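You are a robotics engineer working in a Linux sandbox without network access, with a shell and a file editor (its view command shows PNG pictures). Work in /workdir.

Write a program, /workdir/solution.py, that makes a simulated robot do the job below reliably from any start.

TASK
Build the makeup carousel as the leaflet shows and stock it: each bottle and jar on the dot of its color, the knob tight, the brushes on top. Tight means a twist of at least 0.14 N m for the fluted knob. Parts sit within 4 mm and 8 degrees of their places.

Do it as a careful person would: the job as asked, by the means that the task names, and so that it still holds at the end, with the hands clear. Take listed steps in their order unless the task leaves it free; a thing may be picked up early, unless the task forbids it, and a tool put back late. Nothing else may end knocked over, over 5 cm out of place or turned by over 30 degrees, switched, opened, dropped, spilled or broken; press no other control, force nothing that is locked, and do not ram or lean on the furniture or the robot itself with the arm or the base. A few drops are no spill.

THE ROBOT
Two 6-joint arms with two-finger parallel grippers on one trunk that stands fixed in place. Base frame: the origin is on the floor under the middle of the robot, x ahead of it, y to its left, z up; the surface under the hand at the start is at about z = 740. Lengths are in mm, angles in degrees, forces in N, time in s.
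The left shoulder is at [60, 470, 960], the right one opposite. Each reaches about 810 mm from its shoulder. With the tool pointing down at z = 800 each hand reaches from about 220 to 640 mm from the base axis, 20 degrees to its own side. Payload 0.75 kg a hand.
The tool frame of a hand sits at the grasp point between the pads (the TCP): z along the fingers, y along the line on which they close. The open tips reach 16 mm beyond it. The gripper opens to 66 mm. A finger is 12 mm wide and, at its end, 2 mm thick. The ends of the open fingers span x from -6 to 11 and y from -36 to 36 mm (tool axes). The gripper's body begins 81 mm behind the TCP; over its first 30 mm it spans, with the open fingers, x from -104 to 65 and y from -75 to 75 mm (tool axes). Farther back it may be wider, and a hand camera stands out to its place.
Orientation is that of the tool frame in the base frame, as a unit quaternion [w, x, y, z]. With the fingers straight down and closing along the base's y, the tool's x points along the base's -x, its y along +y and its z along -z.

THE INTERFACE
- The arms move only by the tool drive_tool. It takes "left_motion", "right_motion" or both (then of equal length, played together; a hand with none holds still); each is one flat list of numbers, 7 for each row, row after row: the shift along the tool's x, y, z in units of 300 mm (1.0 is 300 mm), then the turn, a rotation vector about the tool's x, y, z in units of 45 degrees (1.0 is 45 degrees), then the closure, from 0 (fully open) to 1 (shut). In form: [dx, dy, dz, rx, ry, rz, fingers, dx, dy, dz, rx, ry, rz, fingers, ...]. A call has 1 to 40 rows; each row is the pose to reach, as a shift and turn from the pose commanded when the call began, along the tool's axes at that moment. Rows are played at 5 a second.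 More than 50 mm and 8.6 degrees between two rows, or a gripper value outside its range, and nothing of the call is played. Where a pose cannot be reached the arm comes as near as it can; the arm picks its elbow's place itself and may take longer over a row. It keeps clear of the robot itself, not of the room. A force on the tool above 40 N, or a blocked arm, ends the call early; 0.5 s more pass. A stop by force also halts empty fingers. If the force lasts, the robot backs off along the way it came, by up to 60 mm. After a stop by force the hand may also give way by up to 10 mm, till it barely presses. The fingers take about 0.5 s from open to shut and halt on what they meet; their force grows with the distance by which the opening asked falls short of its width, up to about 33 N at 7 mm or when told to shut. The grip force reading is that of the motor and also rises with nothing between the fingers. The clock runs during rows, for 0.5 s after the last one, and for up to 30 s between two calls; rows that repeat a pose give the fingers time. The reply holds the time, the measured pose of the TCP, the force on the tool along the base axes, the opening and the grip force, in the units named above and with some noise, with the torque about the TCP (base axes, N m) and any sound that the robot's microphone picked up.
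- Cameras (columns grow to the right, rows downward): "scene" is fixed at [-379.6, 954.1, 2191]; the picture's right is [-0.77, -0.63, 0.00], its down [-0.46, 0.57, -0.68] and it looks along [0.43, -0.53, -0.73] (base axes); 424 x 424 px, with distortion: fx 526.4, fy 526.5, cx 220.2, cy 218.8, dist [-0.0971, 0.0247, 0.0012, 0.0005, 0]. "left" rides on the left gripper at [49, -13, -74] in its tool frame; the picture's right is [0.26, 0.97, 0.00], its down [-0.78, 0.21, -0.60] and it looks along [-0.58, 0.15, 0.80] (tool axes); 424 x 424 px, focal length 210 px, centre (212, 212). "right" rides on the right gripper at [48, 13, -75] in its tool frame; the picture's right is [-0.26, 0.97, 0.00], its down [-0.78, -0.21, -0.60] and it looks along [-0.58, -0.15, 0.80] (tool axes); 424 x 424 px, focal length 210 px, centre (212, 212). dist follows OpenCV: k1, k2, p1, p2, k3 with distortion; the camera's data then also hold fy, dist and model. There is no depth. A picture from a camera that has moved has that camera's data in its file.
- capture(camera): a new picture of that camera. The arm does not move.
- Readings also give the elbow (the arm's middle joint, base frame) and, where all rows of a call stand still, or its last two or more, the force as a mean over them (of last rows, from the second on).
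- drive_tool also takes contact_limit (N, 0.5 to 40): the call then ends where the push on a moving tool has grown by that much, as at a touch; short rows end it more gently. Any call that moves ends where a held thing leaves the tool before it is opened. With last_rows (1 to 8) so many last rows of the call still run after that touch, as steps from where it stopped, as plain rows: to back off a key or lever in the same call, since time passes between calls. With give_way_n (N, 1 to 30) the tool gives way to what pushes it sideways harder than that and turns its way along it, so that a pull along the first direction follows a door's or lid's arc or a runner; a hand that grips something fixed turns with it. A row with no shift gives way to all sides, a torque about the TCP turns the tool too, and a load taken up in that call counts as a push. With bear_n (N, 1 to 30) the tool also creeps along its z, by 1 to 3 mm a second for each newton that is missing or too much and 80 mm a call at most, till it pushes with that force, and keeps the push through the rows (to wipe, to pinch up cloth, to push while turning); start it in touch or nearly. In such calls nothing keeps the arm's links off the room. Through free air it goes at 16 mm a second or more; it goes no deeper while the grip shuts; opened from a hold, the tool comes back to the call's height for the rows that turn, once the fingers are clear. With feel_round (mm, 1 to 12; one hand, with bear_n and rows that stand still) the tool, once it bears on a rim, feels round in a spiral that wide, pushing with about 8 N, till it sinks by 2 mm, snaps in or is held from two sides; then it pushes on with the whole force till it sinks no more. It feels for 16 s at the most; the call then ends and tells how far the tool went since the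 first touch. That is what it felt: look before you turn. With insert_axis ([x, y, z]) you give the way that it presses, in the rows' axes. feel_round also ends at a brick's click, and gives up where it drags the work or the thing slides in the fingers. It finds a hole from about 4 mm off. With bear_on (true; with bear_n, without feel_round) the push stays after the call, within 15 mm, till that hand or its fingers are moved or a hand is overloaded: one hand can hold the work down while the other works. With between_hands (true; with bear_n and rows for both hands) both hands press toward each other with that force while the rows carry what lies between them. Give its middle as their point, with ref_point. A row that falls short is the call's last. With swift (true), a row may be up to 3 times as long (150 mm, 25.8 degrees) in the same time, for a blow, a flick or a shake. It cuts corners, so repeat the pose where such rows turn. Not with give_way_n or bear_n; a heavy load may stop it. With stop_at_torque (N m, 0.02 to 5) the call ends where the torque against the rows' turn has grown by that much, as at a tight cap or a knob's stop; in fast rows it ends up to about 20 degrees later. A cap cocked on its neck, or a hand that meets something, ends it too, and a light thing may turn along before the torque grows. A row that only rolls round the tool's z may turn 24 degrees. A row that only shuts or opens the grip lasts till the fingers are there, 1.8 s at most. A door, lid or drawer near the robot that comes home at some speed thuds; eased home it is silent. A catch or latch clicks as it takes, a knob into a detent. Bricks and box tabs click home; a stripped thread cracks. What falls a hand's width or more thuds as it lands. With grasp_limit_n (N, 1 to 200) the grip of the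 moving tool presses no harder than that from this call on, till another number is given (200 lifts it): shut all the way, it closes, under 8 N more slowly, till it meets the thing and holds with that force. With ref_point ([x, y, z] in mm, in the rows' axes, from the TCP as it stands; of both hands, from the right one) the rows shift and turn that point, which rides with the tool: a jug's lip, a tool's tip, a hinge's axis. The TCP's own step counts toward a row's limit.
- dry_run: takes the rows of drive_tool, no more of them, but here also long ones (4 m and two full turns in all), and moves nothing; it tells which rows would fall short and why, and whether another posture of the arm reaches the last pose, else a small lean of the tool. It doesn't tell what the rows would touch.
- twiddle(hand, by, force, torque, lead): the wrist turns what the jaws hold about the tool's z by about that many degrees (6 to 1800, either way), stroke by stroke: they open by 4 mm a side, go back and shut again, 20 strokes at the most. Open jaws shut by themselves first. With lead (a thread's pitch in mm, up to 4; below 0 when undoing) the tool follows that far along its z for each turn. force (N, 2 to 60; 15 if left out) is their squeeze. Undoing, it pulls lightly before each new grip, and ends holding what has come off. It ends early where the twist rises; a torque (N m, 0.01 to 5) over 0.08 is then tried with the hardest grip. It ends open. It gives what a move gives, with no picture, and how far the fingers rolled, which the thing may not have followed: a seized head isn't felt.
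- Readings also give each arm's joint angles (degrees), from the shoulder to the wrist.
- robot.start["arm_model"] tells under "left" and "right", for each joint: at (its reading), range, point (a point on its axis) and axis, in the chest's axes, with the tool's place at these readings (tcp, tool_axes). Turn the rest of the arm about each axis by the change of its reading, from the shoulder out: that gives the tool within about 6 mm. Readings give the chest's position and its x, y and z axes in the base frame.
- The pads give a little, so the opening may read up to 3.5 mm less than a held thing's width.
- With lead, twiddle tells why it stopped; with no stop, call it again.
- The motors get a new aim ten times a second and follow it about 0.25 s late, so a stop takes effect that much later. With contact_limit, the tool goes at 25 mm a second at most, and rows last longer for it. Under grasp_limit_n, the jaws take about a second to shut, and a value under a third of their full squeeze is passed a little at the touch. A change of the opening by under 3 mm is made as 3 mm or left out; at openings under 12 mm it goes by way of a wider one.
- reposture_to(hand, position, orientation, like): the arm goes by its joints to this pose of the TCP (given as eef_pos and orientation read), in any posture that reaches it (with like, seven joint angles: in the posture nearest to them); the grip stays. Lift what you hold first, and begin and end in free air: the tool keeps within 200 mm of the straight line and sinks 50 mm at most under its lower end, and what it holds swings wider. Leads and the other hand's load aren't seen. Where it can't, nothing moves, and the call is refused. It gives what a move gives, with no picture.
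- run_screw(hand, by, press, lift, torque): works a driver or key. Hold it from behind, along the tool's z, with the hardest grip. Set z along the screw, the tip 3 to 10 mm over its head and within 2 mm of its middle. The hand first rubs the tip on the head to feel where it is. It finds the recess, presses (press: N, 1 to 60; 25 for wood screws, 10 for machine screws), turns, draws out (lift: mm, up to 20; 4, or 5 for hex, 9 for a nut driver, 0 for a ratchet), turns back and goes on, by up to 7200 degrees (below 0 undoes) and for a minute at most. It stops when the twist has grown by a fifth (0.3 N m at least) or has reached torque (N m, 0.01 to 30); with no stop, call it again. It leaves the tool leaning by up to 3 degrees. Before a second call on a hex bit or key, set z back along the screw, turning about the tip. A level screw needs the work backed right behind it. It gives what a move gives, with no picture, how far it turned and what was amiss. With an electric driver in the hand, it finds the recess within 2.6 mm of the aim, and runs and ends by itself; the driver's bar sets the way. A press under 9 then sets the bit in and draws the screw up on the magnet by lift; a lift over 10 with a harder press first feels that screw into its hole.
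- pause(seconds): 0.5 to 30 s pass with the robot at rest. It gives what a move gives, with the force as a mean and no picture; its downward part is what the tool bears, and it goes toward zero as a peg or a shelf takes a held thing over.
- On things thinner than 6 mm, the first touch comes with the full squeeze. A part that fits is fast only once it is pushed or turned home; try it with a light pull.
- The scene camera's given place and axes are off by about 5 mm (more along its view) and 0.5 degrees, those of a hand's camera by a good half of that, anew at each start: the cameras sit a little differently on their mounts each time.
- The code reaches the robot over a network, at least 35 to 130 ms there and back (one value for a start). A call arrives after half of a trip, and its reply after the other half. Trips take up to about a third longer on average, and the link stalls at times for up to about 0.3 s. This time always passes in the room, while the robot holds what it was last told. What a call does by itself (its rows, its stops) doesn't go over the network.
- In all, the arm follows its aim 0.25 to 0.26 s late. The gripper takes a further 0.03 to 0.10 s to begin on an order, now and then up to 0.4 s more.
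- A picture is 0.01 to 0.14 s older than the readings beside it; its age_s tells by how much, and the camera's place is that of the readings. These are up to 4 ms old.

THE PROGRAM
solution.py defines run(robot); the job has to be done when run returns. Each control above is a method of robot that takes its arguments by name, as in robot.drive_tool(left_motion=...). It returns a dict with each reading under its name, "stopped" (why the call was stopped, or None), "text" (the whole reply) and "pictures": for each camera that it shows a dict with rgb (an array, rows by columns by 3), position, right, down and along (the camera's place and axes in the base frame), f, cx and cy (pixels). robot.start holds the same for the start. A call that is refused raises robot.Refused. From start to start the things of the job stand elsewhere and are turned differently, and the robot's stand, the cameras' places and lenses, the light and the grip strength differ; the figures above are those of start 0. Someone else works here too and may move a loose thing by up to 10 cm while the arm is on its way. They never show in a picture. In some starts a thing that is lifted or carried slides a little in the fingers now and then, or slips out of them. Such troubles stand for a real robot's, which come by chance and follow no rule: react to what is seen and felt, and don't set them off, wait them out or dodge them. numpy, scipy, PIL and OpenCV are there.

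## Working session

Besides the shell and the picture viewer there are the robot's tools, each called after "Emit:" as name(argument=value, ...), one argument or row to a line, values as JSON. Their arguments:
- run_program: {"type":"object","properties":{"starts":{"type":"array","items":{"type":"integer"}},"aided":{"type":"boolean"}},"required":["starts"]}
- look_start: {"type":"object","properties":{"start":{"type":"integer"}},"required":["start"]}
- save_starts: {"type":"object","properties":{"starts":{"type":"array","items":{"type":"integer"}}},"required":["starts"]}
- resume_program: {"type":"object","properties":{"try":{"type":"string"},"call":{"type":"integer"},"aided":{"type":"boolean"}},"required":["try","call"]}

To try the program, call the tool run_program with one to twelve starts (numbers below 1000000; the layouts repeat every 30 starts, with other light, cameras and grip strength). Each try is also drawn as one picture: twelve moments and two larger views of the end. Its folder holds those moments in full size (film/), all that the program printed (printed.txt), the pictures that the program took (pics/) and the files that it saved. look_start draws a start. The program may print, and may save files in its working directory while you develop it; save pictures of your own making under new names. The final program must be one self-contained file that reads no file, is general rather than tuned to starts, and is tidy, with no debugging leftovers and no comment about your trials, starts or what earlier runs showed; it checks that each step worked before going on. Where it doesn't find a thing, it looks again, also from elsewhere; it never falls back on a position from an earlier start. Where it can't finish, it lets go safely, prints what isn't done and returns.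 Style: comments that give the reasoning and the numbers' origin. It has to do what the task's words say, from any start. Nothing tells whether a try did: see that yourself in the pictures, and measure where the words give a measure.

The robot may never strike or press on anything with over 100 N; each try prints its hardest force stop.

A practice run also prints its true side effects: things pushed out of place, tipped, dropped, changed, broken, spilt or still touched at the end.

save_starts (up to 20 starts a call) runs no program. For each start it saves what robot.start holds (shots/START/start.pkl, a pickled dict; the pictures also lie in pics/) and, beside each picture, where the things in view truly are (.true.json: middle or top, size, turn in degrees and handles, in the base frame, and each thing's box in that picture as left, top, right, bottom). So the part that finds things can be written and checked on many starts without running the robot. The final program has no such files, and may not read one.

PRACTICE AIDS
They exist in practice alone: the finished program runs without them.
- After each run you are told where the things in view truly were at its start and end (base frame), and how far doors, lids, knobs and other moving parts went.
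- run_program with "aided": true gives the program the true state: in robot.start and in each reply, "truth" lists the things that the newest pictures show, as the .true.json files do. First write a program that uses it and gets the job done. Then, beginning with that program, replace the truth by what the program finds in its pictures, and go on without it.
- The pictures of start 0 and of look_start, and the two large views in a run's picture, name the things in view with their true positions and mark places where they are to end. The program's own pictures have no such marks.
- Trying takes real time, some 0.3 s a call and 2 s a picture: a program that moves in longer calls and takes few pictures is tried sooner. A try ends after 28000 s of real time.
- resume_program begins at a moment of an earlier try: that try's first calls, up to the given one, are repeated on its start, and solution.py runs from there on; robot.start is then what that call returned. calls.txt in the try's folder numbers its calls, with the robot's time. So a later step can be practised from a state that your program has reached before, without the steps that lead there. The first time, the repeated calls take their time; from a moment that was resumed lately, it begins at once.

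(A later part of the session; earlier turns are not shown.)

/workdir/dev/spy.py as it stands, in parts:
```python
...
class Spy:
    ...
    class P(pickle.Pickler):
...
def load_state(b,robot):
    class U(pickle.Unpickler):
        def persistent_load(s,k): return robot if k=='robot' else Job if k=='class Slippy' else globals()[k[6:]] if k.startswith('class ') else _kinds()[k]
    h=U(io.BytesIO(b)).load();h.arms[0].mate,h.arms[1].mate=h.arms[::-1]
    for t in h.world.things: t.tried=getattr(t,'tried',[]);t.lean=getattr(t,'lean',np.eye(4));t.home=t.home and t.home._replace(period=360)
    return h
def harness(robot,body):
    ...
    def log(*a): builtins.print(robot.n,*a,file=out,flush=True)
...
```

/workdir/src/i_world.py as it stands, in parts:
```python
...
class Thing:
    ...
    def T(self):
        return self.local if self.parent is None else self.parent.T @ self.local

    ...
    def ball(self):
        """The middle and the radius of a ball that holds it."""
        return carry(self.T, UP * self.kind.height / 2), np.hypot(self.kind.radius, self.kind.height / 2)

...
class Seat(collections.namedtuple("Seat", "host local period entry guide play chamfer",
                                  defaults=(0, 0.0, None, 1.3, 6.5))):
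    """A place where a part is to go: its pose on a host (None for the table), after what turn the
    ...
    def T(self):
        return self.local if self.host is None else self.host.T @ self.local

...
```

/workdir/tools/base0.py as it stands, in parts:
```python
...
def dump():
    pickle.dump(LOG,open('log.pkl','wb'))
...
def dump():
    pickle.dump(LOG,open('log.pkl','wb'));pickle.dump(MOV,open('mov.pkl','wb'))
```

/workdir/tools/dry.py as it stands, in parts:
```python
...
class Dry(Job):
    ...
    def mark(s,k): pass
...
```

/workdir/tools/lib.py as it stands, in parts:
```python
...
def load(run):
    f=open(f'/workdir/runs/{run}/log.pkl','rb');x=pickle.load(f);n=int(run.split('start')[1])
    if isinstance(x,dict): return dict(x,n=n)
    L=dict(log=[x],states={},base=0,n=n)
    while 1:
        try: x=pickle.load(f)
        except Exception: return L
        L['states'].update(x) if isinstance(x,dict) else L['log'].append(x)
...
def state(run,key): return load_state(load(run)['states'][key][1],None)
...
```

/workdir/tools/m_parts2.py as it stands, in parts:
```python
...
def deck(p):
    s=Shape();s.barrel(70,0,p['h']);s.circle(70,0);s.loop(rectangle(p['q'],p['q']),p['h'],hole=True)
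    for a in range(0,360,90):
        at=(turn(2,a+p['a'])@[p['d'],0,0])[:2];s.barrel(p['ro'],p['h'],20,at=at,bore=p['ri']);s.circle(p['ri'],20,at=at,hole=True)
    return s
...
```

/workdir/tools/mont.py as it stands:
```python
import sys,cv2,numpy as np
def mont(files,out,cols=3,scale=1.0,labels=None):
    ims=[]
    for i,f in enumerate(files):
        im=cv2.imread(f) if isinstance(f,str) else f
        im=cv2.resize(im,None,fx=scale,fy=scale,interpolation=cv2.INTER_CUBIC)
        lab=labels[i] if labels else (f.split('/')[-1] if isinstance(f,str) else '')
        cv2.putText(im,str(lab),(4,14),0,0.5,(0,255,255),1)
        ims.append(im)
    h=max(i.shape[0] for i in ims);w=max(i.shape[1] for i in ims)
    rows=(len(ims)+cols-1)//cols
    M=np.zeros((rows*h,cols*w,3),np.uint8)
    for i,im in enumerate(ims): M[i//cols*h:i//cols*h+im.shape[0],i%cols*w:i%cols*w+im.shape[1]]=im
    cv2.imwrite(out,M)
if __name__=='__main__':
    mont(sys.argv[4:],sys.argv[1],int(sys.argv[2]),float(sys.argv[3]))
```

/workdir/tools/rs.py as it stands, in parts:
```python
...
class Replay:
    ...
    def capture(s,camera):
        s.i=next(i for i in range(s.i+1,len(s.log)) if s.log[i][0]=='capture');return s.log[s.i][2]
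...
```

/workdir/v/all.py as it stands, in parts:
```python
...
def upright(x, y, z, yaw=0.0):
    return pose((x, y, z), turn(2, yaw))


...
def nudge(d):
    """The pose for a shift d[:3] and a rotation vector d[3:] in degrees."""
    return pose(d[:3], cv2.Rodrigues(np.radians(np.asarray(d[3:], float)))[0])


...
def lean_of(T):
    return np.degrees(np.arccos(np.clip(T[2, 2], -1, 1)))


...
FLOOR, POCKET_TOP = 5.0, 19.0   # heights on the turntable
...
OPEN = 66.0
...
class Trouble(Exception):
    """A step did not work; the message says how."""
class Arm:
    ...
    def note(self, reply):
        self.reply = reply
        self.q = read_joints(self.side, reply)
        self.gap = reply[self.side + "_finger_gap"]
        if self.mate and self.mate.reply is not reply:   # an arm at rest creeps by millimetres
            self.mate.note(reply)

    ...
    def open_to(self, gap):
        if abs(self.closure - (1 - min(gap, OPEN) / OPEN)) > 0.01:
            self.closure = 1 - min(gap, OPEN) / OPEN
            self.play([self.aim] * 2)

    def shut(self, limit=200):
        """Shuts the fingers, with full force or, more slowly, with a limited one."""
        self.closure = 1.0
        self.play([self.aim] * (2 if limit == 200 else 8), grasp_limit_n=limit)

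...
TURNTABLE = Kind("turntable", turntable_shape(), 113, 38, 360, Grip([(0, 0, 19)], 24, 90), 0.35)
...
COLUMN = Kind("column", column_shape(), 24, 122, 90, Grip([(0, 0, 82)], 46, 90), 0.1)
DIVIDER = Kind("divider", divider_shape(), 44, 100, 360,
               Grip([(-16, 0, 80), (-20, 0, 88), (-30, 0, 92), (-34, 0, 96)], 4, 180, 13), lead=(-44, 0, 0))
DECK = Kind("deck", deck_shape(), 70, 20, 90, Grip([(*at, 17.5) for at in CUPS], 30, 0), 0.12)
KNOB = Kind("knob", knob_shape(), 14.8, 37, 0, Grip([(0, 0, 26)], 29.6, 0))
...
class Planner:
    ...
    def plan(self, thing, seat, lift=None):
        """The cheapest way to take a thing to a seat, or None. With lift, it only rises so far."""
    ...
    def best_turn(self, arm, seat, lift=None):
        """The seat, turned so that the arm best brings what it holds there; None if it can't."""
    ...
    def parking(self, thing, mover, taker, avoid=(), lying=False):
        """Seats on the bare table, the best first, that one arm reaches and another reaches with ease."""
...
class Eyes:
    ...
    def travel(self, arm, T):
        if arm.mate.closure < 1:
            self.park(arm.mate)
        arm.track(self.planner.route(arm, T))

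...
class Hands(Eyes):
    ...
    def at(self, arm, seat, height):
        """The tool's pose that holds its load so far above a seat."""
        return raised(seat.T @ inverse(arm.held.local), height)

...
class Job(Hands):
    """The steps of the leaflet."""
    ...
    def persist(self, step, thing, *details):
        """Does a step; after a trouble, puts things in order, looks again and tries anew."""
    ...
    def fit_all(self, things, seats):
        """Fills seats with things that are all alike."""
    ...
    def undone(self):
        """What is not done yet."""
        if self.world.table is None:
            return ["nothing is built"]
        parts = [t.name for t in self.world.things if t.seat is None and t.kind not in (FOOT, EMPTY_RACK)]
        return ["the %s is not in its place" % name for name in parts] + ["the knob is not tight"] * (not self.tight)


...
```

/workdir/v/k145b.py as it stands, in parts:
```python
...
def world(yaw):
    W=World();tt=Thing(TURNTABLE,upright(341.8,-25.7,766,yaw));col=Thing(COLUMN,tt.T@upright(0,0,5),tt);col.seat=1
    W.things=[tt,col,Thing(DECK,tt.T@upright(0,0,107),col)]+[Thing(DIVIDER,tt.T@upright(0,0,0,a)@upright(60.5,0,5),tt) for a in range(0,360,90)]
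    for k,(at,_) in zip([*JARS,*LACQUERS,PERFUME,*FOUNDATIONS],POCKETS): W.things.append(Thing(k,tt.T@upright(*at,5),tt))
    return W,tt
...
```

```bash
cd /workdir; grep -n "MARK\|SAY\|TEST\|TRUTH" runs/059_start3/log.txt | head -70; cat tools/lib.py | head -60; cat dev/r145.py; ls -la runs/059_start3 | head -20
```

```text
1:49 MARK survey1 74 24 249
25:126 MARK foot1 178 27 249
42:158 MARK glide ring1 215 29 249
71:209 MARK turntable1 274 30 249
79:229 SAY Try 1 with the yellow jar: the yellow jar is not where it was.
80:230 MARK trouble1 299 32 249
97:264 MARK yellow jar1 346 36 249
113:291 MARK teal jar1 379 38 249
129:313 MARK purple lacquer1 408 40 249
145:339 MARK red lacquer1 439 41 249
172:381 MARK perfume1 491 43 249
188:408 MARK tan foundation1 531 44 249
204:430 MARK brown foundation1 564 45 249
225:461 MARK column1 626 47 249
227:462 TRUTH [([582.0, -317.0, 794.0], 0), ([567.0, -340.0, 794.0], 0), ([552.0, -364.0, 794.0], 0), ([537.0, -388.0, 794.0], 0)] MODEL [ 566. -340.  794.] 0
231:475 TEST drop [ 460. -520.]
232:480 SAY Try 1 with the divider: the divider slipped out of the fingers.
233:481 MARK trouble2 653 49 249
238:491 TRUTH [([581.0, -317.0, 794.0], 0), ([504.0, -544.0, 742.0], 90), ([552.0, -364.0, 794.0], 0), ([537.0, -388.0, 794.0], 0)] MODEL [ 546. -352.  808.] 15
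252:510 SAY Try 2 with the divider: the divider does not lie in the fingers as it should.
253:511 MARK trouble3 766 76 249
264:519 SAY Try 3 with the divider: the divider does not lie in the fingers as it should.
265:520 MARK trouble4 860 99 249
276:528 SAY Try 4 with the divider: the divider does not lie in the fingers as it should.
277:529 MARK trouble5 965 122 249
288:537 SAY Try 5 with the divider: the divider does not lie in the fingers as it should.
289:538 MARK trouble6 1042 145 249
300:546 SAY Try 6 with the divider: the divider does not lie in the fingers as it should.
301:547 MARK trouble7 1119 166 249
312:555 SAY Try 7 with the divider: the divider does not lie in the fingers as it should.
313:556 MARK trouble8 1228 188 249
324:564 SAY Try 8 with the divider: the divider does not lie in the fingers as it should.
325:565 MARK trouble9 1318 215 249
336:573 SAY Try 9 with the divider: the divider does not lie in the fingers as it should.
337:574 MARK trouble10 1405 238 249
338:574 SAY Giving up: the divider would not go into its place.
344:591 SAY Not done: the deck is not in its place; the brush is not in its place; the brush is not in its place; the brush is not in its place; the brush is not in its place; the knob is not in its place; the divider is not in its place; the divider is not in its place; the divider is not in its place; the divider is not in its place; the knob is not tight
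import sys,pickle,glob,time,json
sys.path.insert(0,'/workdir/tools')
from mont import mont
exec(compile(''.join(open(f).read() for f in sorted(glob.glob('/workdir/src/*.py'))),'/workdir/v/all.py','exec'))
open('/workdir/v/all.py','w').write(''.join(open(f).read() for f in sorted(glob.glob('/workdir/src/*.py'))))
np.set_printoptions(linewidth=200,suppress=True,precision=2)
def draw(p,items,size=620,box=None,gamma=.8):
    px=np.vstack([p.outline(m[s],T)[0] for sh,T in items for m,s in [p.visible(sh,T)]]+[np.zeros((0,2))])
    if box is None: c=(px.min(0)+px.max(0))/2;r=(px.max(0)-px.min(0)).max()/2+8
    else: c=np.array(box[:2],float);r=box[2]
    z=size/2/r;M=np.array([[z,0,size/2-z*c[0]],[0,z,size/2-z*c[1]]])
    im=cv2.warpAffine((255*(np.asarray(p.data['rgb'])[...,::-1]/255)**gamma).astype('u1'),M,(size,size),flags=cv2.INTER_CUBIC)
    for q in px: cv2.circle(im,tuple(np.rint((q*z+M[:,2])*16).astype(int)),14,(0,0,255),-1,cv2.LINE_AA,4)
    return im
def survey_pictures(L):
    cal={s:Calibration(s) for s in SHOULDER};P=[];S0=[]
    for side in cal:
        S=[s for s in L["shots"] if s[0]==side];d=dict(S[0][3]["pictures"][side]);d["rgb"]=np.mean([s[3]["pictures"][side]["rgb"] for s in S],0)
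        f=Picture(d,None,None).fit(fingers_shape(S[0][2]),inverse(camera_mount(side)),firmness(Calibration.SPREAD[12:]),reaches=(24,16,10,6,4,3,2,1.5,1.5))
        S0.append(Sighting(cal[side],S[0][1],None,f))
    adjust(S0,{})
    for side,q,gap,r in L["shots"]:
        p=Picture(r["pictures"][side],cal[side],q);p.cover_fingers(gap);P.append(p)
    return cal,P,S0
def load(run):
    f=open(f'/workdir/runs/{run}/log.pkl','rb');x=pickle.load(f);n=int(run.split('start')[1])
    if isinstance(x,dict): return dict(x,n=n)
    L=dict(log=[x],states={},base=0,n=n)
    while 1:
        try: x=pickle.load(f)
        except Exception: return L
        L['states'].update(x) if isinstance(x,dict) else L['log'].append(x)
def truth(L):
    out={}
    for n,kw,r in L['log']:
        for t in r.get('truth') or []: out[(t['name'],*t['centre'])]=t
    return list(out.values())
exec(open('/workdir/dev/spy.py').read())
def state(run,key): return load_state(load(run)['states'][key][1],None)
def shots(run,h=None):
    """{call number: Picture} with the calibration of the run's last state"""
    L=load(run);h=h or load_state(list(L['states'].values())[-1][1],None);cal={a.side:a.calibration for a in h.arms};out={};last=L['log'][0][2]
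    for i,(n,kw,r) in enumerate(L['log']):
        if n=='capture' and kw['camera']!='scene':
            s=kw['camera'];p=Picture(r['pictures'][s],cal[s],read_joints(s,last));p.gap=last[s+'_finger_gap'];p.cover_fingers(p.gap);out[i+L['base']]=p
        elif 'time' in r and 'left_eef_pos' in r: last=r
    return out
def bgr(p): return np.asarray(p.data['rgb'])[...,::-1].astype('u1').copy()
def run(robot):
    def body(robot):
        d=pickle.load(open('/workdir/v/w145.pkl','rb'));job=Job(robot);W=job.world
        for a in job.arms: a.calibration.values,a.calibration.sag=d['cal'][a.side]
        W.table=Table.__new__(Table);W.table.bare,W.table.open=d['table']
        def add(kind,seat):
            t=Thing(kind,seat.T,seat.host);t.seat=seat;W.things.append(t);return t
        foot=Thing(FOOT,upright(341.8,-25.7,740));W.things=[foot]+[Thing(BRUSH,T) for n,T in d['things'] if n=='brush']+[Thing(EMPTY_RACK,T) for n,T in d['things'] if n=='rack']
        add(RING,Seat(foot,upright(0,0,14),0,37,foot,2.6));tt=add(TURNTABLE,Seat(foot,upright(0,0,26,248),90,25,foot,2.6))
        for kind,(at,_) in zip([*JARS,*LACQUERS,PERFUME,*FOUNDATIONS],POCKETS): add(kind,Seat(tt,upright(*at,FLOOR),kind.period,14,tt))
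        col=add(COLUMN,Seat(tt,upright(0,0,FLOOR),90,32,tt))
        for yaw in range(0,360,90): add(DIVIDER,Seat(tt,upright(0,0,0,yaw)@upright(60.5,0,FLOOR),360,100,tt,chamfer=3.5))
        deck=add(DECK,Seat(col,upright(0,0,102),90,5,tt));knob=add(KNOB,Seat(deck,upright(0,0,DECK_FLOOR+THREAD),0,7.2,deck))
        job.planner.keep_clear=[(foot.spot,TURNTABLE.radius+25)]
        left,right=job.arms;left.closure=1.0;right.closure=1-right.gap/OPEN;seat=deck.seat
        for a in job.arms: a.take_aim()
        try: job.knob_height(knob,right.look())
        except Trouble as e: print(e)
        right.line(raised(right.T,45),12);job.park(right)
        left.open_to(BRACE_GAP);left.line(left.T@pose((0,0,-70)),10)
        job.persist(job.tighten,knob,seat);job.mark('tight')
        job.fit_all(W.all(BRUSH),[Seat(deck,upright(*at,DECK_FLOOR),0,13,deck,chamfer=4.5) for at in CUPS])
        job.leave();print(job.undone())
    harness(robot,body)
total 102540
drwxr-xr-x   4 agent agent      4096 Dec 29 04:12 .
drwxr-xr-x 201 agent agent      4096 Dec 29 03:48 ..
-rw-r--r--   1 agent agent     13034 Jan  1  1970 calls.txt
drwxr-xr-x   2 agent agent      4096 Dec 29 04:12 film
-rw-r--r--   1 agent agent    984542 Jan  1  1970 film.png
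-rw-r--r--   1 agent agent 103791336 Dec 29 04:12 log.pkl
-rw-r--r--   1 agent agent     19934 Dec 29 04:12 log.txt
drwxr-xr-x   2 agent agent     12288 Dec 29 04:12 pics
-rw-r--r--   1 agent agent       249 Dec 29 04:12 printed.txt
-rw-r--r--   1 agent agent    150061 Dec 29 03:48 solution.py
```

```bash
cd /workdir; cat src/g_arm.py
```

```text
# -------------------------------------------------------------------------------- motion

OPEN = 66.0
PAD = np.array([1.5, 0.0, 8.0])   # the middle of the pads, in the tool's frame
STIFFNESS = np.array([0.75, 4.6, 4.0, 1.4, 0.65, 0.18])   # N m for a degree between aim and reading
# Friction: by how many degrees each joint's aim leads its reading at rest (row 0), while it
# moves up (row 1) and while it moves down (row -1), and how much a short move of it scatters.
LEAD = np.array([[0, -0.15, 0, 0, 0, 0], [0.1, 0.95, 0.45, 0.35, 0.22, 0.2], [-0.1, 0.15, -0.45, -0.35, -0.22, -0.2]])
SHOULDER_LEAD = (0, -0.1, -0.22)   # in the same rows: what each N m of the arm's own weight adds
SHOULDER_LIMIT = 11.6   # N m of weight; under more, the shoulder does not rise
SCATTER = np.array([0.06, 0.15, 0.15, 0.2, 0.13, 0.15])


class Trouble(Exception):
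    """A step did not work; the message says how."""


class Arm:
    """One arm. It takes true poses, and makes up for its readings' errors and its friction."""

    def __init__(self, robot, side):
        self.robot, self.side = robot, side
        self.calibration = Calibration(side)
        self.closure = 0.0
        self.held, self.width = None, 0.0   # its load, and how wide that is between the pads
        self.skew = None   # while it watches the other hand: the shift that makes the two see alike
        self.mate = None
        self.note(robot.start)
        self.aim = self.q.copy()
        self.bias = np.zeros(6)   # what the last moves needed on top of LEAD

    def note(self, reply):
        self.reply = reply
        self.q = read_joints(self.side, reply)
        self.gap = reply[self.side + "_finger_gap"]
        if self.mate and self.mate.reply is not reply:   # an arm at rest creeps by millimetres
            self.mate.note(reply)

    @property
    def T(self):
        return self.calibration.tool(self.q)

    @property
    def watcher(self):
        """The arm whose camera best shows how this one's load meets its seat."""
        return self if self.mate.skew is None else self.mate

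    @property
    def mass(self):
        return self.held.kind.mass if self.held else 0.0

    def balls(self, q, gap):
        """Balls that fill the hand and the forearm."""
        T, joints = self.calibration.tool(q), chain(self.side, self.calibration.true_joints(q))[1]
        hand = hand_balls(self.side, round(gap))
        forearm = np.c_[np.linspace(joints[3], joints[2], 8), np.full(8, 40)]
        return np.vstack([np.c_[carry(T, hand[:, :3]), hand[:, 3]], forearm])

    def reading_for(self, T):
        q = self.calibration.reading_for(T)
        if q is None:
            raise Trouble("the %s arm cannot reach there" % self.side)
        return q

    def lead(self, q, ways):
        weight = gravity_load(self.side, q)
        lead = LEAD[ways, np.arange(6)] + self.bias - (gravity_load(self.side, q, self.mass) - weight) / STIFFNESS
        lead[1] = min(lead[1] + SHOULDER_LEAD[ways[1]] * weight[1], 69.8 - q[1])   # its range ends at 70
        return lead

    def play(self, aims, **options):
        """Plays joint aims as rows. Returns False if the robot ended the call early."""
        # Within the limits for a row. Under a heavy load, haste reads as a force and stops the call.
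        steps, longest = [self.aim], 40 if self.mass < 0.2 else 16
        for aim in aims:
            d = offset(chain(self.side, steps[-1])[0], chain(self.side, aim)[0])
            rolls = np.array_equal(steps[-1][:5], aim[:5])
            n = 1 + int(max(norm(d[:3]) / longest, norm(d[3:]) / (16 if rolls else 7.5)))
            steps += list(np.linspace(steps[-1], aim, n + 1)[1:])
        # Twenty rows turn by less than half a circle, so their rotation vectors stay unambiguous.
        for first in range(1, len(steps), 20):
            start, batch = chain(self.side, self.aim)[0], steps[first:first + 20]
            rows = [np.r_[offset(start, chain(self.side, aim)[0]) / np.repeat((300, 45), 3), self.closure]
                    for aim in batch]
            try:
                self.note(self.robot.drive_tool(**{self.side + "_motion": np.ravel(rows).tolist()}, **options))
            except self.robot.Refused as refusal:
                raise Trouble("a move was refused (%s)" % refusal)
            if self.reply["stopped"] or "out of reach" in self.reply["text"]:
                self.take_aim()
                return False
            self.aim = batch[-1]
        return True

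    def take_aim(self):
        """Rows count from the commanded pose. Where a call has left that unknown, this sets it."""
        self.aim = self.q.copy()
        at, turned, joints = (self.reply[self.side + key] for key in ("_eef_pos", "_orientation", "_joint angles"))
        with contextlib.suppress(self.robot.Refused):
            self.note(self.robot.reposture_to(hand=self.side, position=at, orientation=turned, like=joints))

    @property
    def grips(self):
        # The pads give by up to 3.5 mm, and by 1.3 mm on the thin dividers.
        return self.held is not None and self.gap > max(self.width - 5, 1.2)

    def track(self, readings, free=True):
        """Leads the joints through a list of readings. In free air, it learns from how they follow."""
        aims, before, ways, runs, self.skew = [], self.q, np.zeros(6, int), np.zeros(6), None
        for q in readings:
            step = np.where(np.abs(q - before) > 0.03, q - before, 0)
            runs = np.where(step * ways < 0, 0, runs) + np.abs(step)
            ways = np.where(step != 0, np.sign(step).astype(int), ways)
            before = before + step
            aims.append(q + self.lead(q, ways))
        finished = self.play(aims + aims[-1:])
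        if self.held and not self.grips:
            raise Trouble("the %s slipped out of the fingers" % self.held.name)
        if not finished:
            raise Trouble("the %s arm was stopped" % self.side)
        if free:
            self.bias += 0.5 * np.clip(readings[-1] - self.q, -1, 1) * (ways != 0)

    def straight(self, A, B, step):
        """Readings along the straight way between two poses, with a gentle start and end."""
        d = offset(A, B)
        n = 2 + int(1.5 * max(norm(d[:3]) / step, norm(d[3:]) / 7))
        return [self.reading_for(A @ nudge(d * share)) for share in eased(n)]

    def line(self, T, step=25, free=True):
        self.track(self.straight(self.T, T, step), free)

    def settle(self, T, point, spreads, tries=8):
        """Corrects until a point that rides with the tool is where it would be with the tool at T,
        to within spreads (shifts and turns in the base's axes)."""
        frame = pose(point, T[:3, :3].T)
        for attempt in range(tries + 1):
            miss = offset(self.T @ frame, T @ frame) / spreads
            # That is five times the scatter of a move, and more force than friction feigns.
            if attempt and miss[2] * spreads[2] < -5 and self.reply[self.side + "_force"][2] > 7:
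                self.relax()
                raise Trouble("the %s hand has come down on something" % self.side)
            if norm(miss) < 1 or attempt == tries:
                return
            J = transfer(inverse(frame)) @ jacobian(self.side, self.q) / np.array(spreads)[:, None]
            # Each joint that moves adds its scatter, so as few as possible are to move.
            offers = []
            for chosen in itertools.product((0, 1), repeat=6):
                A = J * chosen
                step = np.linalg.solve(A.T @ A + np.eye(6) / 4, A.T @ miss)
                offers.append((norm(miss - A @ step) ** 2 + norm(A * SCATTER) ** 2, step))
            self.track([self.q + min(offers[1:], key=lambda offer: offer[0])[1]])

    def roll(self, angle):
        """Rolls the downward hand to an angle. Returns the twist (N m) that the wrist then bears,
        its own friction included: the mean of what its lag and the torque reading tell."""
        for step in np.linspace(self.aim[5], angle, 2 + int(abs(angle - self.aim[5]) / 160))[1:]:
            if not self.play([np.r_[self.aim[:5], step]] * 2):
                raise Trouble("the %s wrist was stopped" % self.side)
        return ((self.aim[5] - self.q[5]) * STIFFNESS[5] + self.reply[self.side + "_torque"][2]) / 2

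    def open_to(self, gap):
        if abs(self.closure - (1 - min(gap, OPEN) / OPEN)) > 0.01:
            self.closure = 1 - min(gap, OPEN) / OPEN
            self.play([self.aim] * 2)

    def shut(self, limit=200):
        """Shuts the fingers, with full force or, more slowly, with a limited one."""
        self.closure = 1.0
        self.play([self.aim] * (2 if limit == 200 else 8), grasp_limit_n=limit)

    def relax(self):
        """Stops pressing on what the hand has met."""
        self.play([self.q + self.lead(self.q, np.zeros(6, int))] * 2)

    def look(self):
        picture = Picture(self.robot.capture(camera=self.side)["pictures"][self.side], self.calibration, self.q)
        picture.cover_fingers(self.gap)
        if self.skew is not None:
            picture.skew = self.skew
        return picture


def eased(n):
    return (1 - np.cos(np.pi * np.arange(1, n + 1) / n)) / 2


def swing(a, b):
    """Readings between two postures, by the joints."""
    n = 2 + int(1.5 * np.max(np.abs(b - a) / (4, 4, 5, 7, 7, 7)))
    return [a + (b - a) * share for share in eased(n)]
```

```bash
cd /workdir; cat > tools/ex.py <<'E'
from lib import *
L=load(sys.argv[1]);pickle.dump(L['states'][sys.argv[2]][1],open('/workdir/v/state.pkl','wb'));print(L['states'][sys.argv[2]][0])
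E
cd tools; python3 ex.py 059_start3 column1; cd ..
cat > dev/hand.py <<'E'
DROPS=4;SEED=1
def tell(job,robot,thing):
    r=robot.capture(camera='scene')
    job.log('TRUTH',[(t['centre'],t.get('tilt')) for t in r.get('truth') or [] if t['name']=='divider'],'MODEL',thing.ball[0].round(),round(lean_of(thing.T)))
def run(robot):
    def body(robot):
        rs=np.random.RandomState(SEED);done=[]
        class Slippy(Job):
            def pick(s,thing,plan):
                if thing.kind is DIVIDER: tell(s,robot,thing)
                Job.pick(s,thing,plan)
                if thing.kind is DIVIDER and thing not in done and len(done)<DROPS:
                    done.append(thing);arm=plan.arm;P=s.planner
                    seats=P.parking(thing,arm,arm,[(s.world.one(TURNTABLE).spot,170)],lying=True)
                    seat=next(x for x in (P.best_turn(arm,seats[i]) for i in rs.permutation(len(seats)//2+1)) if x)
                    s.log('TEST drop',seat.T[:2,3])
                    s.travel(arm,s.at(arm,seat,rs.uniform(60,140))@nudge((0,0,0,rs.uniform(-6,6),0,0)))
                    arm.open_to(30);arm.open_to(OPEN);arm.shut()
                    raise Trouble('the %s slipped out of the fingers'%thing.name)
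            def hand_over(s,giver,seat):
                thing=giver.held;Job.hand_over(s,giver,seat);tell(s,robot,thing)
        Slippy.__qualname__='Slippy';globals()['Slippy']=Slippy
        job=load_state(pickle.load(open('/workdir/v/state.pkl','rb')),robot);job.__class__=Slippy;job.patience=9
        job.arms[0].note(robot.start);job.arms[1].note(robot.start)
        one,every=job.world.one,job.world.all;turntable,column,deck=one(TURNTABLE),one(COLUMN),one(DECK)
        def rest():
            grooves = [upright(0, 0, 0, yaw) @ upright(60.5, 0, FLOOR) for yaw in range(0, 360, 90)]
            job.fit_all(every(DIVIDER), [Seat(turntable, T, 360, 100, turntable, chamfer=3.5) for T in grooves])
            job.fit_all([deck], [Seat(column, upright(0, 0, 102), 90, 5, turntable)])
            job.persist(job.fasten, one(KNOB), deck, deck.seat)
            job.mark("tight")
        for phase in (rest,job.leave):
            try: phase()
            except Trouble as trouble: print("Giving up: %s."%trouble)
        print("Not done: "+"; ".join(job.undone()) if job.undone() else "The carousel is built and stocked.")
    harness(robot,body)
E
grep -n "0.45" src/i_world.py; sed -n 1,330p src/i_world.py
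```

```text
461
215:        if scores.max() < 7.5 or np.mean(alike or [1]) < 0.45:


# ------------------------------------------------------------------------- the world model

class Thing:
    """A part and where it is: on the table, on another thing, or in a hand (its parent)."""

    def __init__(self, kind, T, parent=None):
        self.kind = kind
        self.seat = None   # where it has been built in
        self.home = None   # for a part that cannot stand by itself: where it can be put back
        self.lean = np.eye(4)   # how it leans there, off the pose T in which the fingers will have it
        self.origin = None   # where on the table it was last taken from
        self.tried = []    # the tool's poses in which it could not be taken
        self.put(T, parent)

    def put(self, T, parent=None):
        self.parent = parent
        self.local = T if parent is None else inverse(parent.T) @ T

    @contextlib.contextmanager
    def supposed(self, T):
        """For planning ahead: meanwhile it is taken to be at T."""
        before = self.parent, self.local
        self.put(T)
        yield
        self.parent, self.local = before

    def slide(self, T):
        """Moves it toward a pose as far as it goes by sliding and turning on what it rests on."""
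        level = unturned(self.T)
        d = offset(self.T @ level, T @ level)
        self.put(shifted(spun(self.T, d[5]), (*d[:2], 0)), self.parent)

    @property
    def name(self):
        return self.kind.name

    @property
    def T(self):
        return self.local if self.parent is None else self.parent.T @ self.local

    @property
    def spot(self):
        return self.T[:2, 3]

    @property
    def lies(self):
        return lean_of(self.T) > 45

    @property
    def inverted(self):
        return lean_of(self.T) > 135

    @property
    def ball(self):
        """The middle and the radius of a ball that holds it."""
        return carry(self.T, UP * self.kind.height / 2), np.hypot(self.kind.radius, self.kind.height / 2)

    @property
    def disc(self):
        """The middle and the radius of the patch of table that it takes up."""
        middle, radius = self.ball
        return middle[:2], radius if self.lies else self.kind.radius

    def depth(self, T):
        """How far the fingertips of a tool at T reach below its top."""
        return carry(self.T, self.kind.balls[:, :3])[:, 2].max() - carry(T, PAD)[2] + 9


class Seat(collections.namedtuple("Seat", "host local period entry guide play chamfer",
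                                  defaults=(0, 0.0, None, 1.3, 6.5))):
    """A place where a part is to go: its pose on a host (None for the table), after what turn the
    part fits again (0: any), how far above the seat it first touches, the thing to aim by, from
    how far aside the part still finds its way in, and how deep it may sink on a miss."""

    @property
    def T(self):
        return self.local if self.host is None else self.host.T @ self.local

    @property
    def inside(self):
        """Below this height, the part is past the chamfers."""
        return self.entry - min(self.chamfer, self.entry / 2)

    def turned(self, degrees):
        return self._replace(local=self.local @ upright(0, 0, 0, degrees))


class Table:
    """Where the table top is bare, as two pictures at least show, and where something tall stands."""
    CELL = 5.0
    CORNER = np.array([100.0, -850.0])

    def __init__(self, pictures, things):
        cells = np.moveaxis(np.mgrid[:170, :340], 0, -1) * self.CELL + self.CORNER
        votes = np.zeros(cells.shape[:2], int)
        for p in pictures:
            points = carry(inverse(p.camera), np.insert(cells, 2, TABLE_Z, axis=-1))
            pixels = p.project(points)
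            shown = p.shows(pixels) & (points[..., 2] > 50)
            u, v = np.moveaxis(np.rint(pixels).astype(int) * shown[..., None], -1, 0)
            votes += shown & (likeness(p.tints[v, u], "table") > 0.5)
        known = np.any([np.linalg.norm(cells - t.spot, axis=-1) < t.kind.radius + 12 for t in things], 0)
        speck = np.ones((3, 3), np.uint8)
        other = cv2.morphologyEx((~known & (votes < 2)).astype(np.uint8), cv2.MORPH_OPEN, speck)
        # Toward the robot the table just ends. Elsewhere the leaflet or a wall stands in the way.
        tall = (~known & (votes < 1) & ((cells[..., 0] > 480) | (cells[..., 1] < -560))).astype(np.uint8)
        tall = cv2.morphologyEx(tall, cv2.MORPH_OPEN, np.ones((7, 7), np.uint8))
        beyond = cv2.morphologyEx(other, cv2.MORPH_OPEN, np.ones((13, 13), np.uint8))   # too big for a stray part
        self.bare, self.open, self.top = (cv2.distanceTransform(1 - m, cv2.DIST_L2, 5) * self.CELL
                                          for m in (other, tall, beyond))

    def read(self, layer, points):
        i = np.clip(np.rint((points[..., :2] - self.CORNER) / self.CELL).astype(int), 0, np.array(layer.shape) - 1)
        return layer[i[..., 0], i[..., 1]]

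    def room(self, spots):
        """How far the table reaches round each spot."""
        return self.read(self.bare, spots)

    def distance(self, points):
        """How far points are from the walls and the leaflet, which is 270 mm high."""
        apart = self.read(self.open, points)
        return np.where(points[:, 1] < -560, apart, np.maximum(apart, points[:, 2] - 1020))


def room_to_stand(balls):
    """How far balls are from the robot's plate, and from the wide foot and the tower of each arm.
    The sizes are those at which dry_run finds the way barred."""
    x, y, z, radius = balls.T
    off_axis = np.hypot(x - 60, np.abs(y) - 470)
    parts = ((x - 172, z - 835), (off_axis - 109, z - 895), (off_axis - 76, z - 1020))
    return (np.max(parts, 1) - radius).min()


class World:
    """All that is known of the things on the table."""

    def __init__(self):
        self.things = []
        self.table = None

    def loose(self):
        return [t for t in self.things if t.parent is None]

    def clearance(self, balls, apart=(), enough=30.0):
        """The least distance between balls and anything but the table top and the things apart."""
        least = min(enough, room_to_stand(balls), (self.table.distance(balls[:, :3]) - balls[:, 3]).min())
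        for thing in self.things:
            if thing not in apart:
                middle, radius = thing.ball
                near = balls[np.linalg.norm(balls[:, :3] - middle, axis=1) - balls[:, 3] < radius + least]
                if len(near):
                    gaps = thing.kind.shape.distance(carry(inverse(thing.T @ thing.lean), near[:, :3])) - near[:, 3]
                    least = min(least, gaps.min())
        return least

    def one(self, kind):
        return self.all(kind)[0]

    def all(self, kind):
        return [t for t in self.things if t.kind is kind]

    def riders(self, thing):
        return [t for t in self.things if t.parent is thing]

    def shape(self, thing):
        """What a thing is looked for by. The rack is mostly hidden by its dividers, so they count
        too. So does the turntable's column, which is much nearer to a camera above."""
        if thing.kind is EMPTY_RACK:
            return rack_shape([t.local @ t.lean for t in self.riders(thing)])
        if any(t.kind is COLUMN and t.seat for t in self.riders(thing)):
            return thing.kind.shape.joined(COLUMN.shape, FLOOR)
        return thing.kind.shape

    def in_the_way(self, thing, camera):
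        """The shapes, with their poses in the camera's frame, that may hide some of a thing."""
        def cone(t):
            middle, radius = t.ball
            ray = middle - camera[:3, 3]
            return unit(ray), np.arcsin(min(1.0, radius / norm(ray)))

        (way, width), back = cone(thing), inverse(camera)
        return [(t.kind.shape, back @ t.T) for t in self.things
                if t is not thing and not (t.parent is thing and thing.kind is EMPTY_RACK)
                and np.arccos(np.clip(cone(t)[0] @ way, -1, 1)) < cone(t)[1] + width]

    def best_views(self, thing, pictures):
        weights = [thing.kind.colour_score(p, thing.spot[None], 2)[1][0] for p in pictures]
        return [pictures[i] for i in np.argsort(weights)[::-1] if weights[i] > 0.1]

    def find_turn(self, thing, pictures, turns, span, pivot=None):
        """Gives a thing the one of some turns at which its edges best agree with the pictures."""
        poses = [spun(thing.T, by, pivot) for by in turns]
        if pictures and len(poses) > 1:
            shape = self.shape(thing)
            scores = [[score for score, _ in p.search(shape, inverse(p.camera) @ poses, span)] for p in pictures]
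            thing.put(poses[np.sum(scores, 0).argmax()], thing.parent)

    def find_rest(self, divider, pictures, rests):
        """Gives a divider the one of some rests that the pictures show. Returns whether they show any."""
        poses, scores = [divider.home.T @ rest @ lean for rest, lean in rests], 0
        for p in pictures:
            results = p.search(DIVIDER.shape, inverse(p.camera) @ poses, 1, self.in_the_way(divider, p.camera))
            scores += np.array([score for score, _ in results]) / len(pictures)
        scores[0] *= 1.1   # in doubt, it stands as it should
        # The best score is 12. Its neighbours' edges alone give about 7, so its face has to show as well.
        face, alike = carry(poses[scores.argmax()], np.mgrid[-40:21:4, 0:1, 20:81:4].reshape(3, -1).T), []
        for p in pictures:
            pixels = p.project(carry(inverse(p.camera), face))
            shown = p.without([t for t in self.riders(divider.home.host) if t is not divider]).shows(pixels)
            u, v = np.rint(pixels[shown]).astype(int).T
            alike += list(likeness(p.tints[v, u], "pink"))
        if scores.max() < 7.5 or np.mean(alike or [1]) < 0.45:
            return False
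        rest, divider.lean = rests[scores.argmax()]
        divider.put(divider.home.T @ rest, divider.home.host)
        return True

    def sight(self, thing, picture, span, spreads=(6, 6, 6, 2, 2, 5)):
        """Fits a thing to a picture, up to span pixels from where it is expected. The spreads of
        its pose hold in the base's axes."""
        shape, others = self.shape(thing), self.in_the_way(thing, picture.camera)
        expected = inverse(picture.camera) @ thing.T
        (_, start), = picture.search(shape, [expected], span, others)
        return picture.fit(shape, expected, firmness(spreads, unturned(thing.T)), others, start=start)

    def sight_among(self, thing, picture, poses, span, prior):
        """The best fit of a thing near any of many poses."""
        shape, others = self.shape(thing), self.in_the_way(thing, picture.camera)
        poses = inverse(picture.camera) @ poses
        results = picture.search(shape, poses, span, others)
        best = np.argsort([-score for score, _ in results])[:6]
        return max((picture.fit(shape, poses[i], prior, others, start=results[i][1]) for i in best), key=evidence)

    def locate(self, thing, pictures, least=0.2, lost=False):
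        """Puts a thing where the pictures best show one on the table, if they do so with the least
        merit. Returns whether they do. One that is lost may also have toppled."""
        kind, before, offers = thing.kind, thing.T, []
        others = [t for t in self.things if thing not in (t, t.parent)]
        taken = [(t.disc[0], t.kind.radius) for t in others if t.T[2, 3] < TABLE_Z + 30]
        if lost:   # a gold cap must not pass for the knob, nor the leaflet for the column
            pictures = [p.without(others) for p in pictures]
        ways = [(kind, [np.eye(4)])] + TOPPLED.get(kind, []) * lost + [(RACK, QUARTERS)] * (kind is EMPTY_RACK)
        for finder, rests in ways:
            turns = np.arange(0, max(kind.period, 1) if finder is kind else 90, min(6, 300 / kind.radius))
            spots = [(score, spot) for score, spot in finder.likely_spots(pictures, taken, 5, before[:2, 3])
                     if not lost or self.table.read(self.table.top, spot) > 12]
            for (score, spot), rest in itertools.product(spots, rests):
                if score > max(0.25, 0.6 * spots[0][0]):
                    thing.put(upright(*spot, TABLE_Z) @ rest)
                    views = self.best_views(thing, pictures)[:3]
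                    self.find_turn(thing, views[:2], turns, finder.doubt, (*spot, 0))
                    fits = [self.sight(thing, p, finder.doubt) for p in views]
                    merit = score * np.mean([fit.match for fit in fits] or [0]) ** 2
                    if merit < least:
                        continue
                    if lost:
                        thing.slide(views[0].camera @ fits[0].T)
                    if lost and kind in TOPPLED:
                        # Its edges alone hardly tell one end from the other. Its silhouette and its
                        # paints do, and that it cannot lie within a neighbour.
                        merit *= np.mean([p.patch_match(kind, f.T) ** 2 * p.paint_match(kind, f.T)
                                          for p, f in zip(views, fits)])
                        merit *= np.clip(1.3 + self.clearance(moved_balls(thing.T, kind.balls), [thing]) / 10, 0.1, 1)
                    offers.append((merit, thing.T))
        thing.put(max(offers, key=lambda offer: offer[0], default=(0, before))[1])
        return bool(offers)

    def search(self, kinds, pictures):
        """Starts anew, with a thing of each kind that the pictures show. Returns the kinds that they don't."""
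        earlier, self.things, missing = {t.kind: t.T for t in self.things}, [], []
        for kind in kinds:
            thing = Thing(kind, earlier.get(kind, np.eye(4)))
            if self.locate(thing, pictures):
                self.things.append(thing)
            else:
                missing.append(kind)
        return missing

    def colour_at(self, thing, points, pictures, solid=-1):
        """The tint at some points that lie on a thing, or within one of its solids."""
        seen = []
        for p in pictures:
            T = inverse(p.camera) @ thing.T
            pixels = p.project(carry(T, points))
            shown = p.shows(pixels) & (carry(T, points)[:, 2] > 30)
            shown &= thing.kind.shape.cast(points, inverse(T)[:3, 3], -0.4)[0] == solid
            for shape, where in self.in_the_way(thing, p.camera):
                shown &= shape.cast(carry(inverse(where) @ T, points), inverse(where)[:3, 3], -0.4)[0] < 0
            u, v = np.rint(pixels[shown]).astype(int).T
            seen += list(p.tints[v, u])
        if not seen:
            raise Trouble("a colour of the %s is not to be seen" % thing.name)
        return np.median(seen, 0)

    def dot_colour(self, at, pictures):
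        return self.colour_at(self.one(TURNTABLE), np.c_[polygon(6, at), np.full(24, FLOOR + 0.5)], pictures)

    def body_colour(self, thing, pictures):
        heights = np.linspace(0.2, 0.6, 4) * thing.kind.height
        points = np.vstack([np.c_[polygon(0.55 * thing.kind.radius), np.full(24, z)] for z in heights])
        return self.colour_at(thing, points, self.best_views(thing, pictures), 0)

    def tell_twins_apart(self, pictures):
        """Taken alone, a tan bottle in the shade is like a brown one in the light. Their difference is surer."""
        for kinds in TWINS:
            twins = [self.one(kind) for kind in kinds]
            for kind, thing in zip(kinds, by_paint(kinds, twins, [self.body_colour(t, pictures) for t in twins])):
                thing.kind = kind

    def refine(self, pictures, own_fingers):
        """Fits the calibrations and the places of the things to the edges in all pictures."""
        views = {t: self.best_views(t, pictures) for t in self.things}
        for rough in (True, False):
            sightings = [Sighting(p.calibration, p.q, t, self.sight(t, p, t.kind.doubt if rough else 1))
                         for t in views for p in views[t]]
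            places = {t: t.T for t in self.things}
            adjust(own_fingers + [s for s in sightings if s.fit.match > 0.55], places)
            for thing, T in places.items():
                thing.put(upright(*T[:2, 3], TABLE_Z, yaw_of(T)))

    def unpack_rack(self):
        """From now on, the dividers are things of their own."""
        rack = self.one(RACK)
        rack.kind = EMPTY_RACK
        for slot in RACK_SLOTS:
            self.things.append(Thing(DIVIDER, rack.T @ slot, rack))
            self.things[-1].home = Seat(rack, slot, 360, 16, rack)
```

```bash
cd /workdir; sed -i 's/np.mean(alike or \[1\]) < 0.45/np.mean(alike or [1]) < 0.5/' src/i_world.py; python3 tools/build.py hand
```

```text
2966 lines
```

Emit:
resume_program(
  try="059_start3",
  call=461,
  aided=true,
)

```text
start 3: the program ran to its end; ended at 1127 s after 151 calls; force stops 0; side effects: none; picture: runs/060_start3/film.png
truly, at the start (base frame, mm): carousel foot middle [396.0, 32.0, 766.0], turned -87.0 degrees; glide ring middle [212.0, -146.0, 746.0], turned -68.0 degrees; big turntable middle [439.0, 253.0, 759.0], turned -1.0 degrees; nail lacquer middle [423.0, -485.0, 777.0], turned 162.0 degrees; nail lacquer middle [385.0, -288.0, 777.0], turned -174.0 degrees; balm jar middle [352.0, -118.0, 760.0], turned 167.0 degrees; balm jar middle [247.0, -40.0, 760.0], turned 152.0 degrees; foundation bottle middle [428.0, -92.0, 781.0], turned 103.0 degrees; foundation bottle middle [388.0, -197.0, 781.0], turned -57.0 degrees; perfume bottle middle [516.0, -491.0, 779.0], turned 14.0 degrees; grooved column middle [209.0, 247.0, 801.0], turned -108.0 degrees; divider middle [582.0, -317.0, 794.0], turned -32.0 degrees; divider middle [567.0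, -340.0, 794.0], turned 148.0 degrees; divider middle [552.0, -364.0, 794.0], turned -32.0 degrees; divider middle [537.0, -388.0, 794.0], turned 148.0 degrees; top deck middle [565.0, -159.0, 750.0], turned 67.0 degrees
truly, at the end (base frame, mm): big turntable middle [352.0, -41.0, 785.0], turned -106.0 degrees; nail lacquer middle [273.0, -56.0, 808.0], turned 114.0 degrees; nail lacquer middle [298.0, -101.0, 808.0], turned 101.0 degrees; balm jar middle [368.0, -120.0, 791.0], turned 19.0 degrees; balm jar middle [413.0, -95.0, 791.0], turned 14.0 degrees; foundation bottle middle [432.0, -25.0, 812.0], turned -14.0 degrees; foundation bottle middle [408.0, 19.0, 812.0], turned -106.0 degrees; perfume bottle middle [313.0, 26.0, 810.0], turned 76.0 degrees; grooved column middle [352.0, -41.0, 832.0], turned 76.0 degrees; divider middle [581.0, -317.0, 794.0], turned -32.0 degrees; divider middle [336.0, -100.0, 821.0], turned -106.0 degrees; divider middle [552.0, -364.0, 794.0], turned -32.0 degrees; divider middle [537.0, -388.0, 794.0], turned 148.0 degrees; top deck middle [565.0, -159.0, 750.0], turned 67.0 degrees; kabuki brush middle [451.0, 460.0, 775.0], turned -120.0 degrees; kabuki brush middle [314.0, 442.0, 775.0], turned -123.0 degrees
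139 Try 9 with the divider: the divider cannot be passed to the right hand.
140 Giving up: the divider would not go into its place.
151 Not done: the deck is not in its place; the brush is not in its place; the brush is not in its place; the
```

```bash
cd /workdir; cut -c1-230 runs/060_start3/log.txt
```

```text
0 plan divider right 2.9 20
1 TRUTH [([582.0, -317.0, 794.0], 0), ([567.0, -340.0, 794.0], 0), ([552.0, -364.0, 794.0], 0), ([537.0, -388.0, 794.0], 0)] MODEL [ 566. -340.  794.] 0
8 spot rack [-0.01  0.26 -0.3  -0.13] 0.95 0.28
10 spot rack [ 0.1   0.14 -0.46  0.  ] 0.96 0.19
14 grip 2.9 [ 0.81  0.2   0.63  0.1  -0.02  0.01]
14 TEST drop [ 385. -445.]
19 SAY Try 1 with the divider: the divider slipped out of the fingers.
20 MARK trouble1 31 3 122
29 spot rack [ 0.45  0.15 -0.16  0.22] 0.79 0.39
29 lean False [array([ 0.,  0.,  0.,  0.,  0., -0.]), array([0., 0., 0., 0., 0., 0.]), array([ 0.,  0.,  0.,  0.,  0., -0.]), array([ 0.,  0.,  0.,  0.,  0., -0.])]
29 spot rack [ 0.03 -0.01 -0.17  0.  ] 0.91 0.43
31 spot divider [ 0.1   4.53 -0.   -0.94] 0.01 0.5
33 spot divider [10.57  6.91  0.    0.65] 0.09 0.5
36 spot divider [ 0.21 -0.14 -0.06  0.03] 0.98 0.5
37 TRUTH [([581.0, -317.0, 794.0], 0), ([443.0, -448.0, 742.0], 90), ([552.0, -364.0, 794.0], 0), ([537.0, -388.0, 794.0], 0)] MODEL [ 442. -448.  742.] 90
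39 spot divider [ 0.14 -0.14 -0.26  0.02] 0.97 0.4
41 spot divider [ 0.51 -0.2  -0.66  0.02] 0.98 0.28
46 grip 60.8 [ 2.14  1.3   1.66  0.14  0.02 -0.44]
46 meet 4.3 28 55.422500568435915
50 held right [ 0.26  0.48  0.69 -0.44 -0.77 -0.35] 1.0 0.25
54 offered [ 1.06 -3.47 -0.44 -0.31 -0.25  0.35] 0.9 0.5
57 offered [ 0.09 -0.46  1.76 -0.15 -0.16 -0.28] 0.87 0.5
59 grip 2.9 [ 0.49  0.59  0.11 -0.03  0.37  0.32]
62 TRUTH [([581.0, -317.0, 794.0], 0), ([342.0, -12.0, 997.0], 55), ([552.0, -364.0, 794.0], 0), ([537.0, -388.0, 794.0], 0)] MODEL [338. -11. 996.] 55
70 spot turntable [ 1.2   1.78  0.14 -0.11] 0.85 0.29
70 spot turntable [-0.72 -2.05  0.02 -0.08] 0.77 0.07
70 post [ 0.11  0.3  -0.48] 0.86 0.37
70 held right [ 0.21  0.   -2.55 -0.   -0.1   0.  ] 0.54 0.5
70 slid? [ 0.38  0.   -2.64 -0.   -0.27  0.  ] 0.6 0.5
70 slid? [ 0.38  0.   -2.64 -0.   -0.27  0.  ] 0.6 0.5
70 held left [ 0.   -0.69  0.   -0.17  0.    0.12] 0.98 0.29
71 held right [ 0.13  0.    2.36 -0.   -0.72  0.  ] 0.57 0.5
71 slid? [ 0.12  0.    2.4  -0.   -0.7   0.  ] 0.58 0.5
71 slid? [ 0.12  0.    2.4  -0.   -0.7   0.  ] 0.58 0.5
71 spot turntable [ 2.64  0.46 -0.33 -0.09] 0.83 0.27
77 held right [ 0.23  0.   -2.2  -0.    0.66  0.  ] 0.59 0.49
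77 slid? [ 0.2   0.   -2.22 -0.    0.69  0.  ] 0.6 0.5
77 slid? [ 0.2   0.   -2.22 -0.    0.69  0.  ] 0.6 0.5
77 rocked [-3.09 -1.02 -0.23 -0.34  0.28  0.3 ] 0.82 0.29
77 lie [ 3.89 -2.17 98.2   0.11 -0.01 -0.58] 0.4 [-1.6, 2.4, 0.3]
79 held right [-0.15  0.   -0.51 -0.    0.05  0.  ] 0.6 0.5
79 slid? [-0.16  0.   -0.52 -0.    0.05  0.  ] 0.61 0.5
79 spot turntable [-2.9  -0.8  -0.1   0.25] 0.8 0.3
84 held right [-0.46  0.    1.24 -0.    0.69  0.  ] 0.78 0.49
84 rocked [ 0.03 -0.22 -0.17 -0.49  0.23  0.03] 0.83 0.29
84 lie [ 2.8  -1.12 93.05  0.43  0.35 -0.16] 0.5 [13.0, -19.7, 1.0]
85 lowered 59 [ 1.12 -0.83 58.46 -0.05 -0.05 -0.14] [12.5, -17.9, 0.7]
86 lowered 48 [ 0.69 -0.94 46.58 -0.18 -0.22 -0.12] [-4.4, 4.4, 2.2]
87 lowered 37 [-0.46 -0.62 34.8  -0.03  0.28 -0.18] [0.7, -2.6, 2.2]
88 lowered 25 [ 0.83 -0.86 23.64 -0.09 -0.02  0.08] [0.8, -1.9, 3.1]
89 lowered 14 [ 1.31 -0.93 14.56 -0.09 -0.16 -0.04] [0.3, 0.6, 3.6]
90 lowered 5 [ 1.4  -0.97  4.02 -0.17 -0.17 -0.03] [0.5, -0.6, 3.4]
91 lowered -2 [-0.29 -0.71 -3.76  0.09 -0.02 -0.21] [0.9, -2.2, 3.0]
93 held right [ 0.18  0.   -0.92 -0.   -0.44  0.  ] 0.8 0.36
93 spot turntable [-0.    0.1  -0.02  0.  ] 0.84 0.23
94 lowered 10 [ 1.11  0.41 11.97  0.32 -0.02  0.19] [-6.6, 9.2, 2.3]
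95 lowered 2 [ 2.27  0.48  8.02  0.14 -0.53  0.3 ] [-3.9, 4.9, 8.1]
97 held right [ 0.2   0.   -0.14 -0.    0.55  0.  ] 0.78 0.35
97 spot turntable [ 0.07  0.22 -0.03  1.44] 0.83 0.21
99 lowered 9 [ 1.34 -0.6  14.07 -0.36 -0.35  0.01] [-0.1, 0.3, 6.8]
100 lowered 4 [ 0.97 -0.12  8.1  -0.04 -0.13  0.14] [0.4, -0.4, 8.1]
101 lowered -2 [ 4.12  0.33  7.06 -0.13 -1.08  0.59] [2.8, -4.5, 12.0]
103 held right [ 0.19  0.    0.21 -0.    2.14 -0.  ] 0.72 0.34
103 spot turntable [-0.48 -0.52  0.03  0.9 ] 0.85 0.25
106 lowered 3 [ 2.25  1.12  8.44  0.2  -0.31  1.05] [8.0, -11.4, 1.3]
107 lowered -2 [ 3.85  2.02  8.48  0.13 -0.78  1.54] [0.9, -0.1, 14.0]
109 held right [-0.13  0.   -0.13 -0.    1.61  0.  ] 0.77 0.35
109 spot turntable [-0.01  0.08  0.05  1.2 ] 0.85 0.25
111 lowered 6 [ 2.29 -1.44  9.99 -0.24 -0.22 -0.97] [3.0, -3.7, 8.7]
112 lowered 0 [ 3.5  -0.77 10.1  -0.25 -0.64 -0.75] [2.1, -1.6, 11.9]
114 held right [-0.22  0.    0.44 -0.    1.86  0.  ] 0.87 0.34
114 spot turntable [-0.64 -0.14  0.   -0.59] 0.83 0.24
117 lowered 7 [ 2.03  2.05 11.17  0.31 -0.16  2.23] [7.9, -12.1, 1.1]
118 lowered 1 [ 4.03  3.14 10.93  0.29 -0.66  2.86] [0.7, -0.3, 12.3]
120 held right [ 0.09  0.   -0.59 -0.    1.33 -0.  ] 0.75 0.36
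120 spot turntable [ 0.04 -0.02  0.01  1.67] 0.83 0.27
123 lowered 9 [ 3.17 -1.54 12.61 -0.28 -0.52 -1.54] [-5.6, 4.2, 4.7]
124 lowered 3 [ 4.16 -0.95 12.53 -0.09 -0.86 -1.44] [-3.5, 3.3, 9.9]
126 held right [ 0.19  0.    0.16 -0.    1.91  0.  ] 0.71 0.35
126 slid? [ 0.14  0.    0.2  -0.    1.98  0.  ] 0.72 0.35
126 spot turntable [-0.01  0.02 -0.   -0.47] 0.82 0.29
129 lowered 10 [ 3.25  0.53 13.54 -0.07 -0.64  0.47] [-0.8, 0.0, 6.4]
130 lowered 4 [ 4.28  1.58 13.16  0.36 -0.71  0.53] [-2.3, 2.7, 12.1]
132 held right [ 0.36  0.   -0.54 -0.    1.11  0.  ] 0.7 0.34
132 slid? [ 0.4   0.   -0.65 -0.    1.01  0.  ] 0.69 0.34
132 rocked [ 0.64  0.24 -0.15 -0.62  0.35  1.48] 0.76 0.2
132 lie [ 1.5   0.05 13.72  0.9   0.04 -0.92] 0.7 [-5.6, 7.0, 2.2]
132 SAY Try 2 with the divider: the divider sticks.
133 MARK trouble2 448 69 142
133 SAY Try 3 with the divider: the divider cannot be passed to the right hand.
134 MARK trouble3 450 69 142
134 SAY Try 4 with the divider: the divider cannot be passed to the right hand.
135 MARK trouble4 451 69 142
135 SAY Try 5 with the divider: the divider cannot be passed to the right hand.
136 MARK trouble5 452 69 142
136 SAY Try 6 with the divider: the divider cannot be passed to the right hand.
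137 MARK trouble6 453 69 142
137 SAY Try 7 with the divider: the divider cannot be passed to the right hand.
138 MARK trouble7 454 70 142
138 SAY Try 8 with the divider: the divider cannot be passed to the right hand.
139 MARK trouble8 456 70 142
139 SAY Try 9 with the divider: the divider cannot be passed to the right hand.
140 MARK trouble9 457 70 142
140 SAY Giving up: the divider would not go into its place.
141 lowered 34 [ 2.1   1.49 44.11 -0.16 -0.77  0.72] [-0.8, 3.0, 11.6]
143 held right [ 0.23  0.   -0.24 -0.    0.43  0.  ] 0.75 0.35
144 lowered 35 [ 2.03  0.97 43.32 -0.14 -0.44  0.42] [-1.9, 2.0, 11.0]
151 SAY Not done: the deck is not in its place; the brush is not in its place; the brush is not in its place; the brush is not in its place; the brush is not in its place; the knob is not in its place; the divider is not in its pl
```

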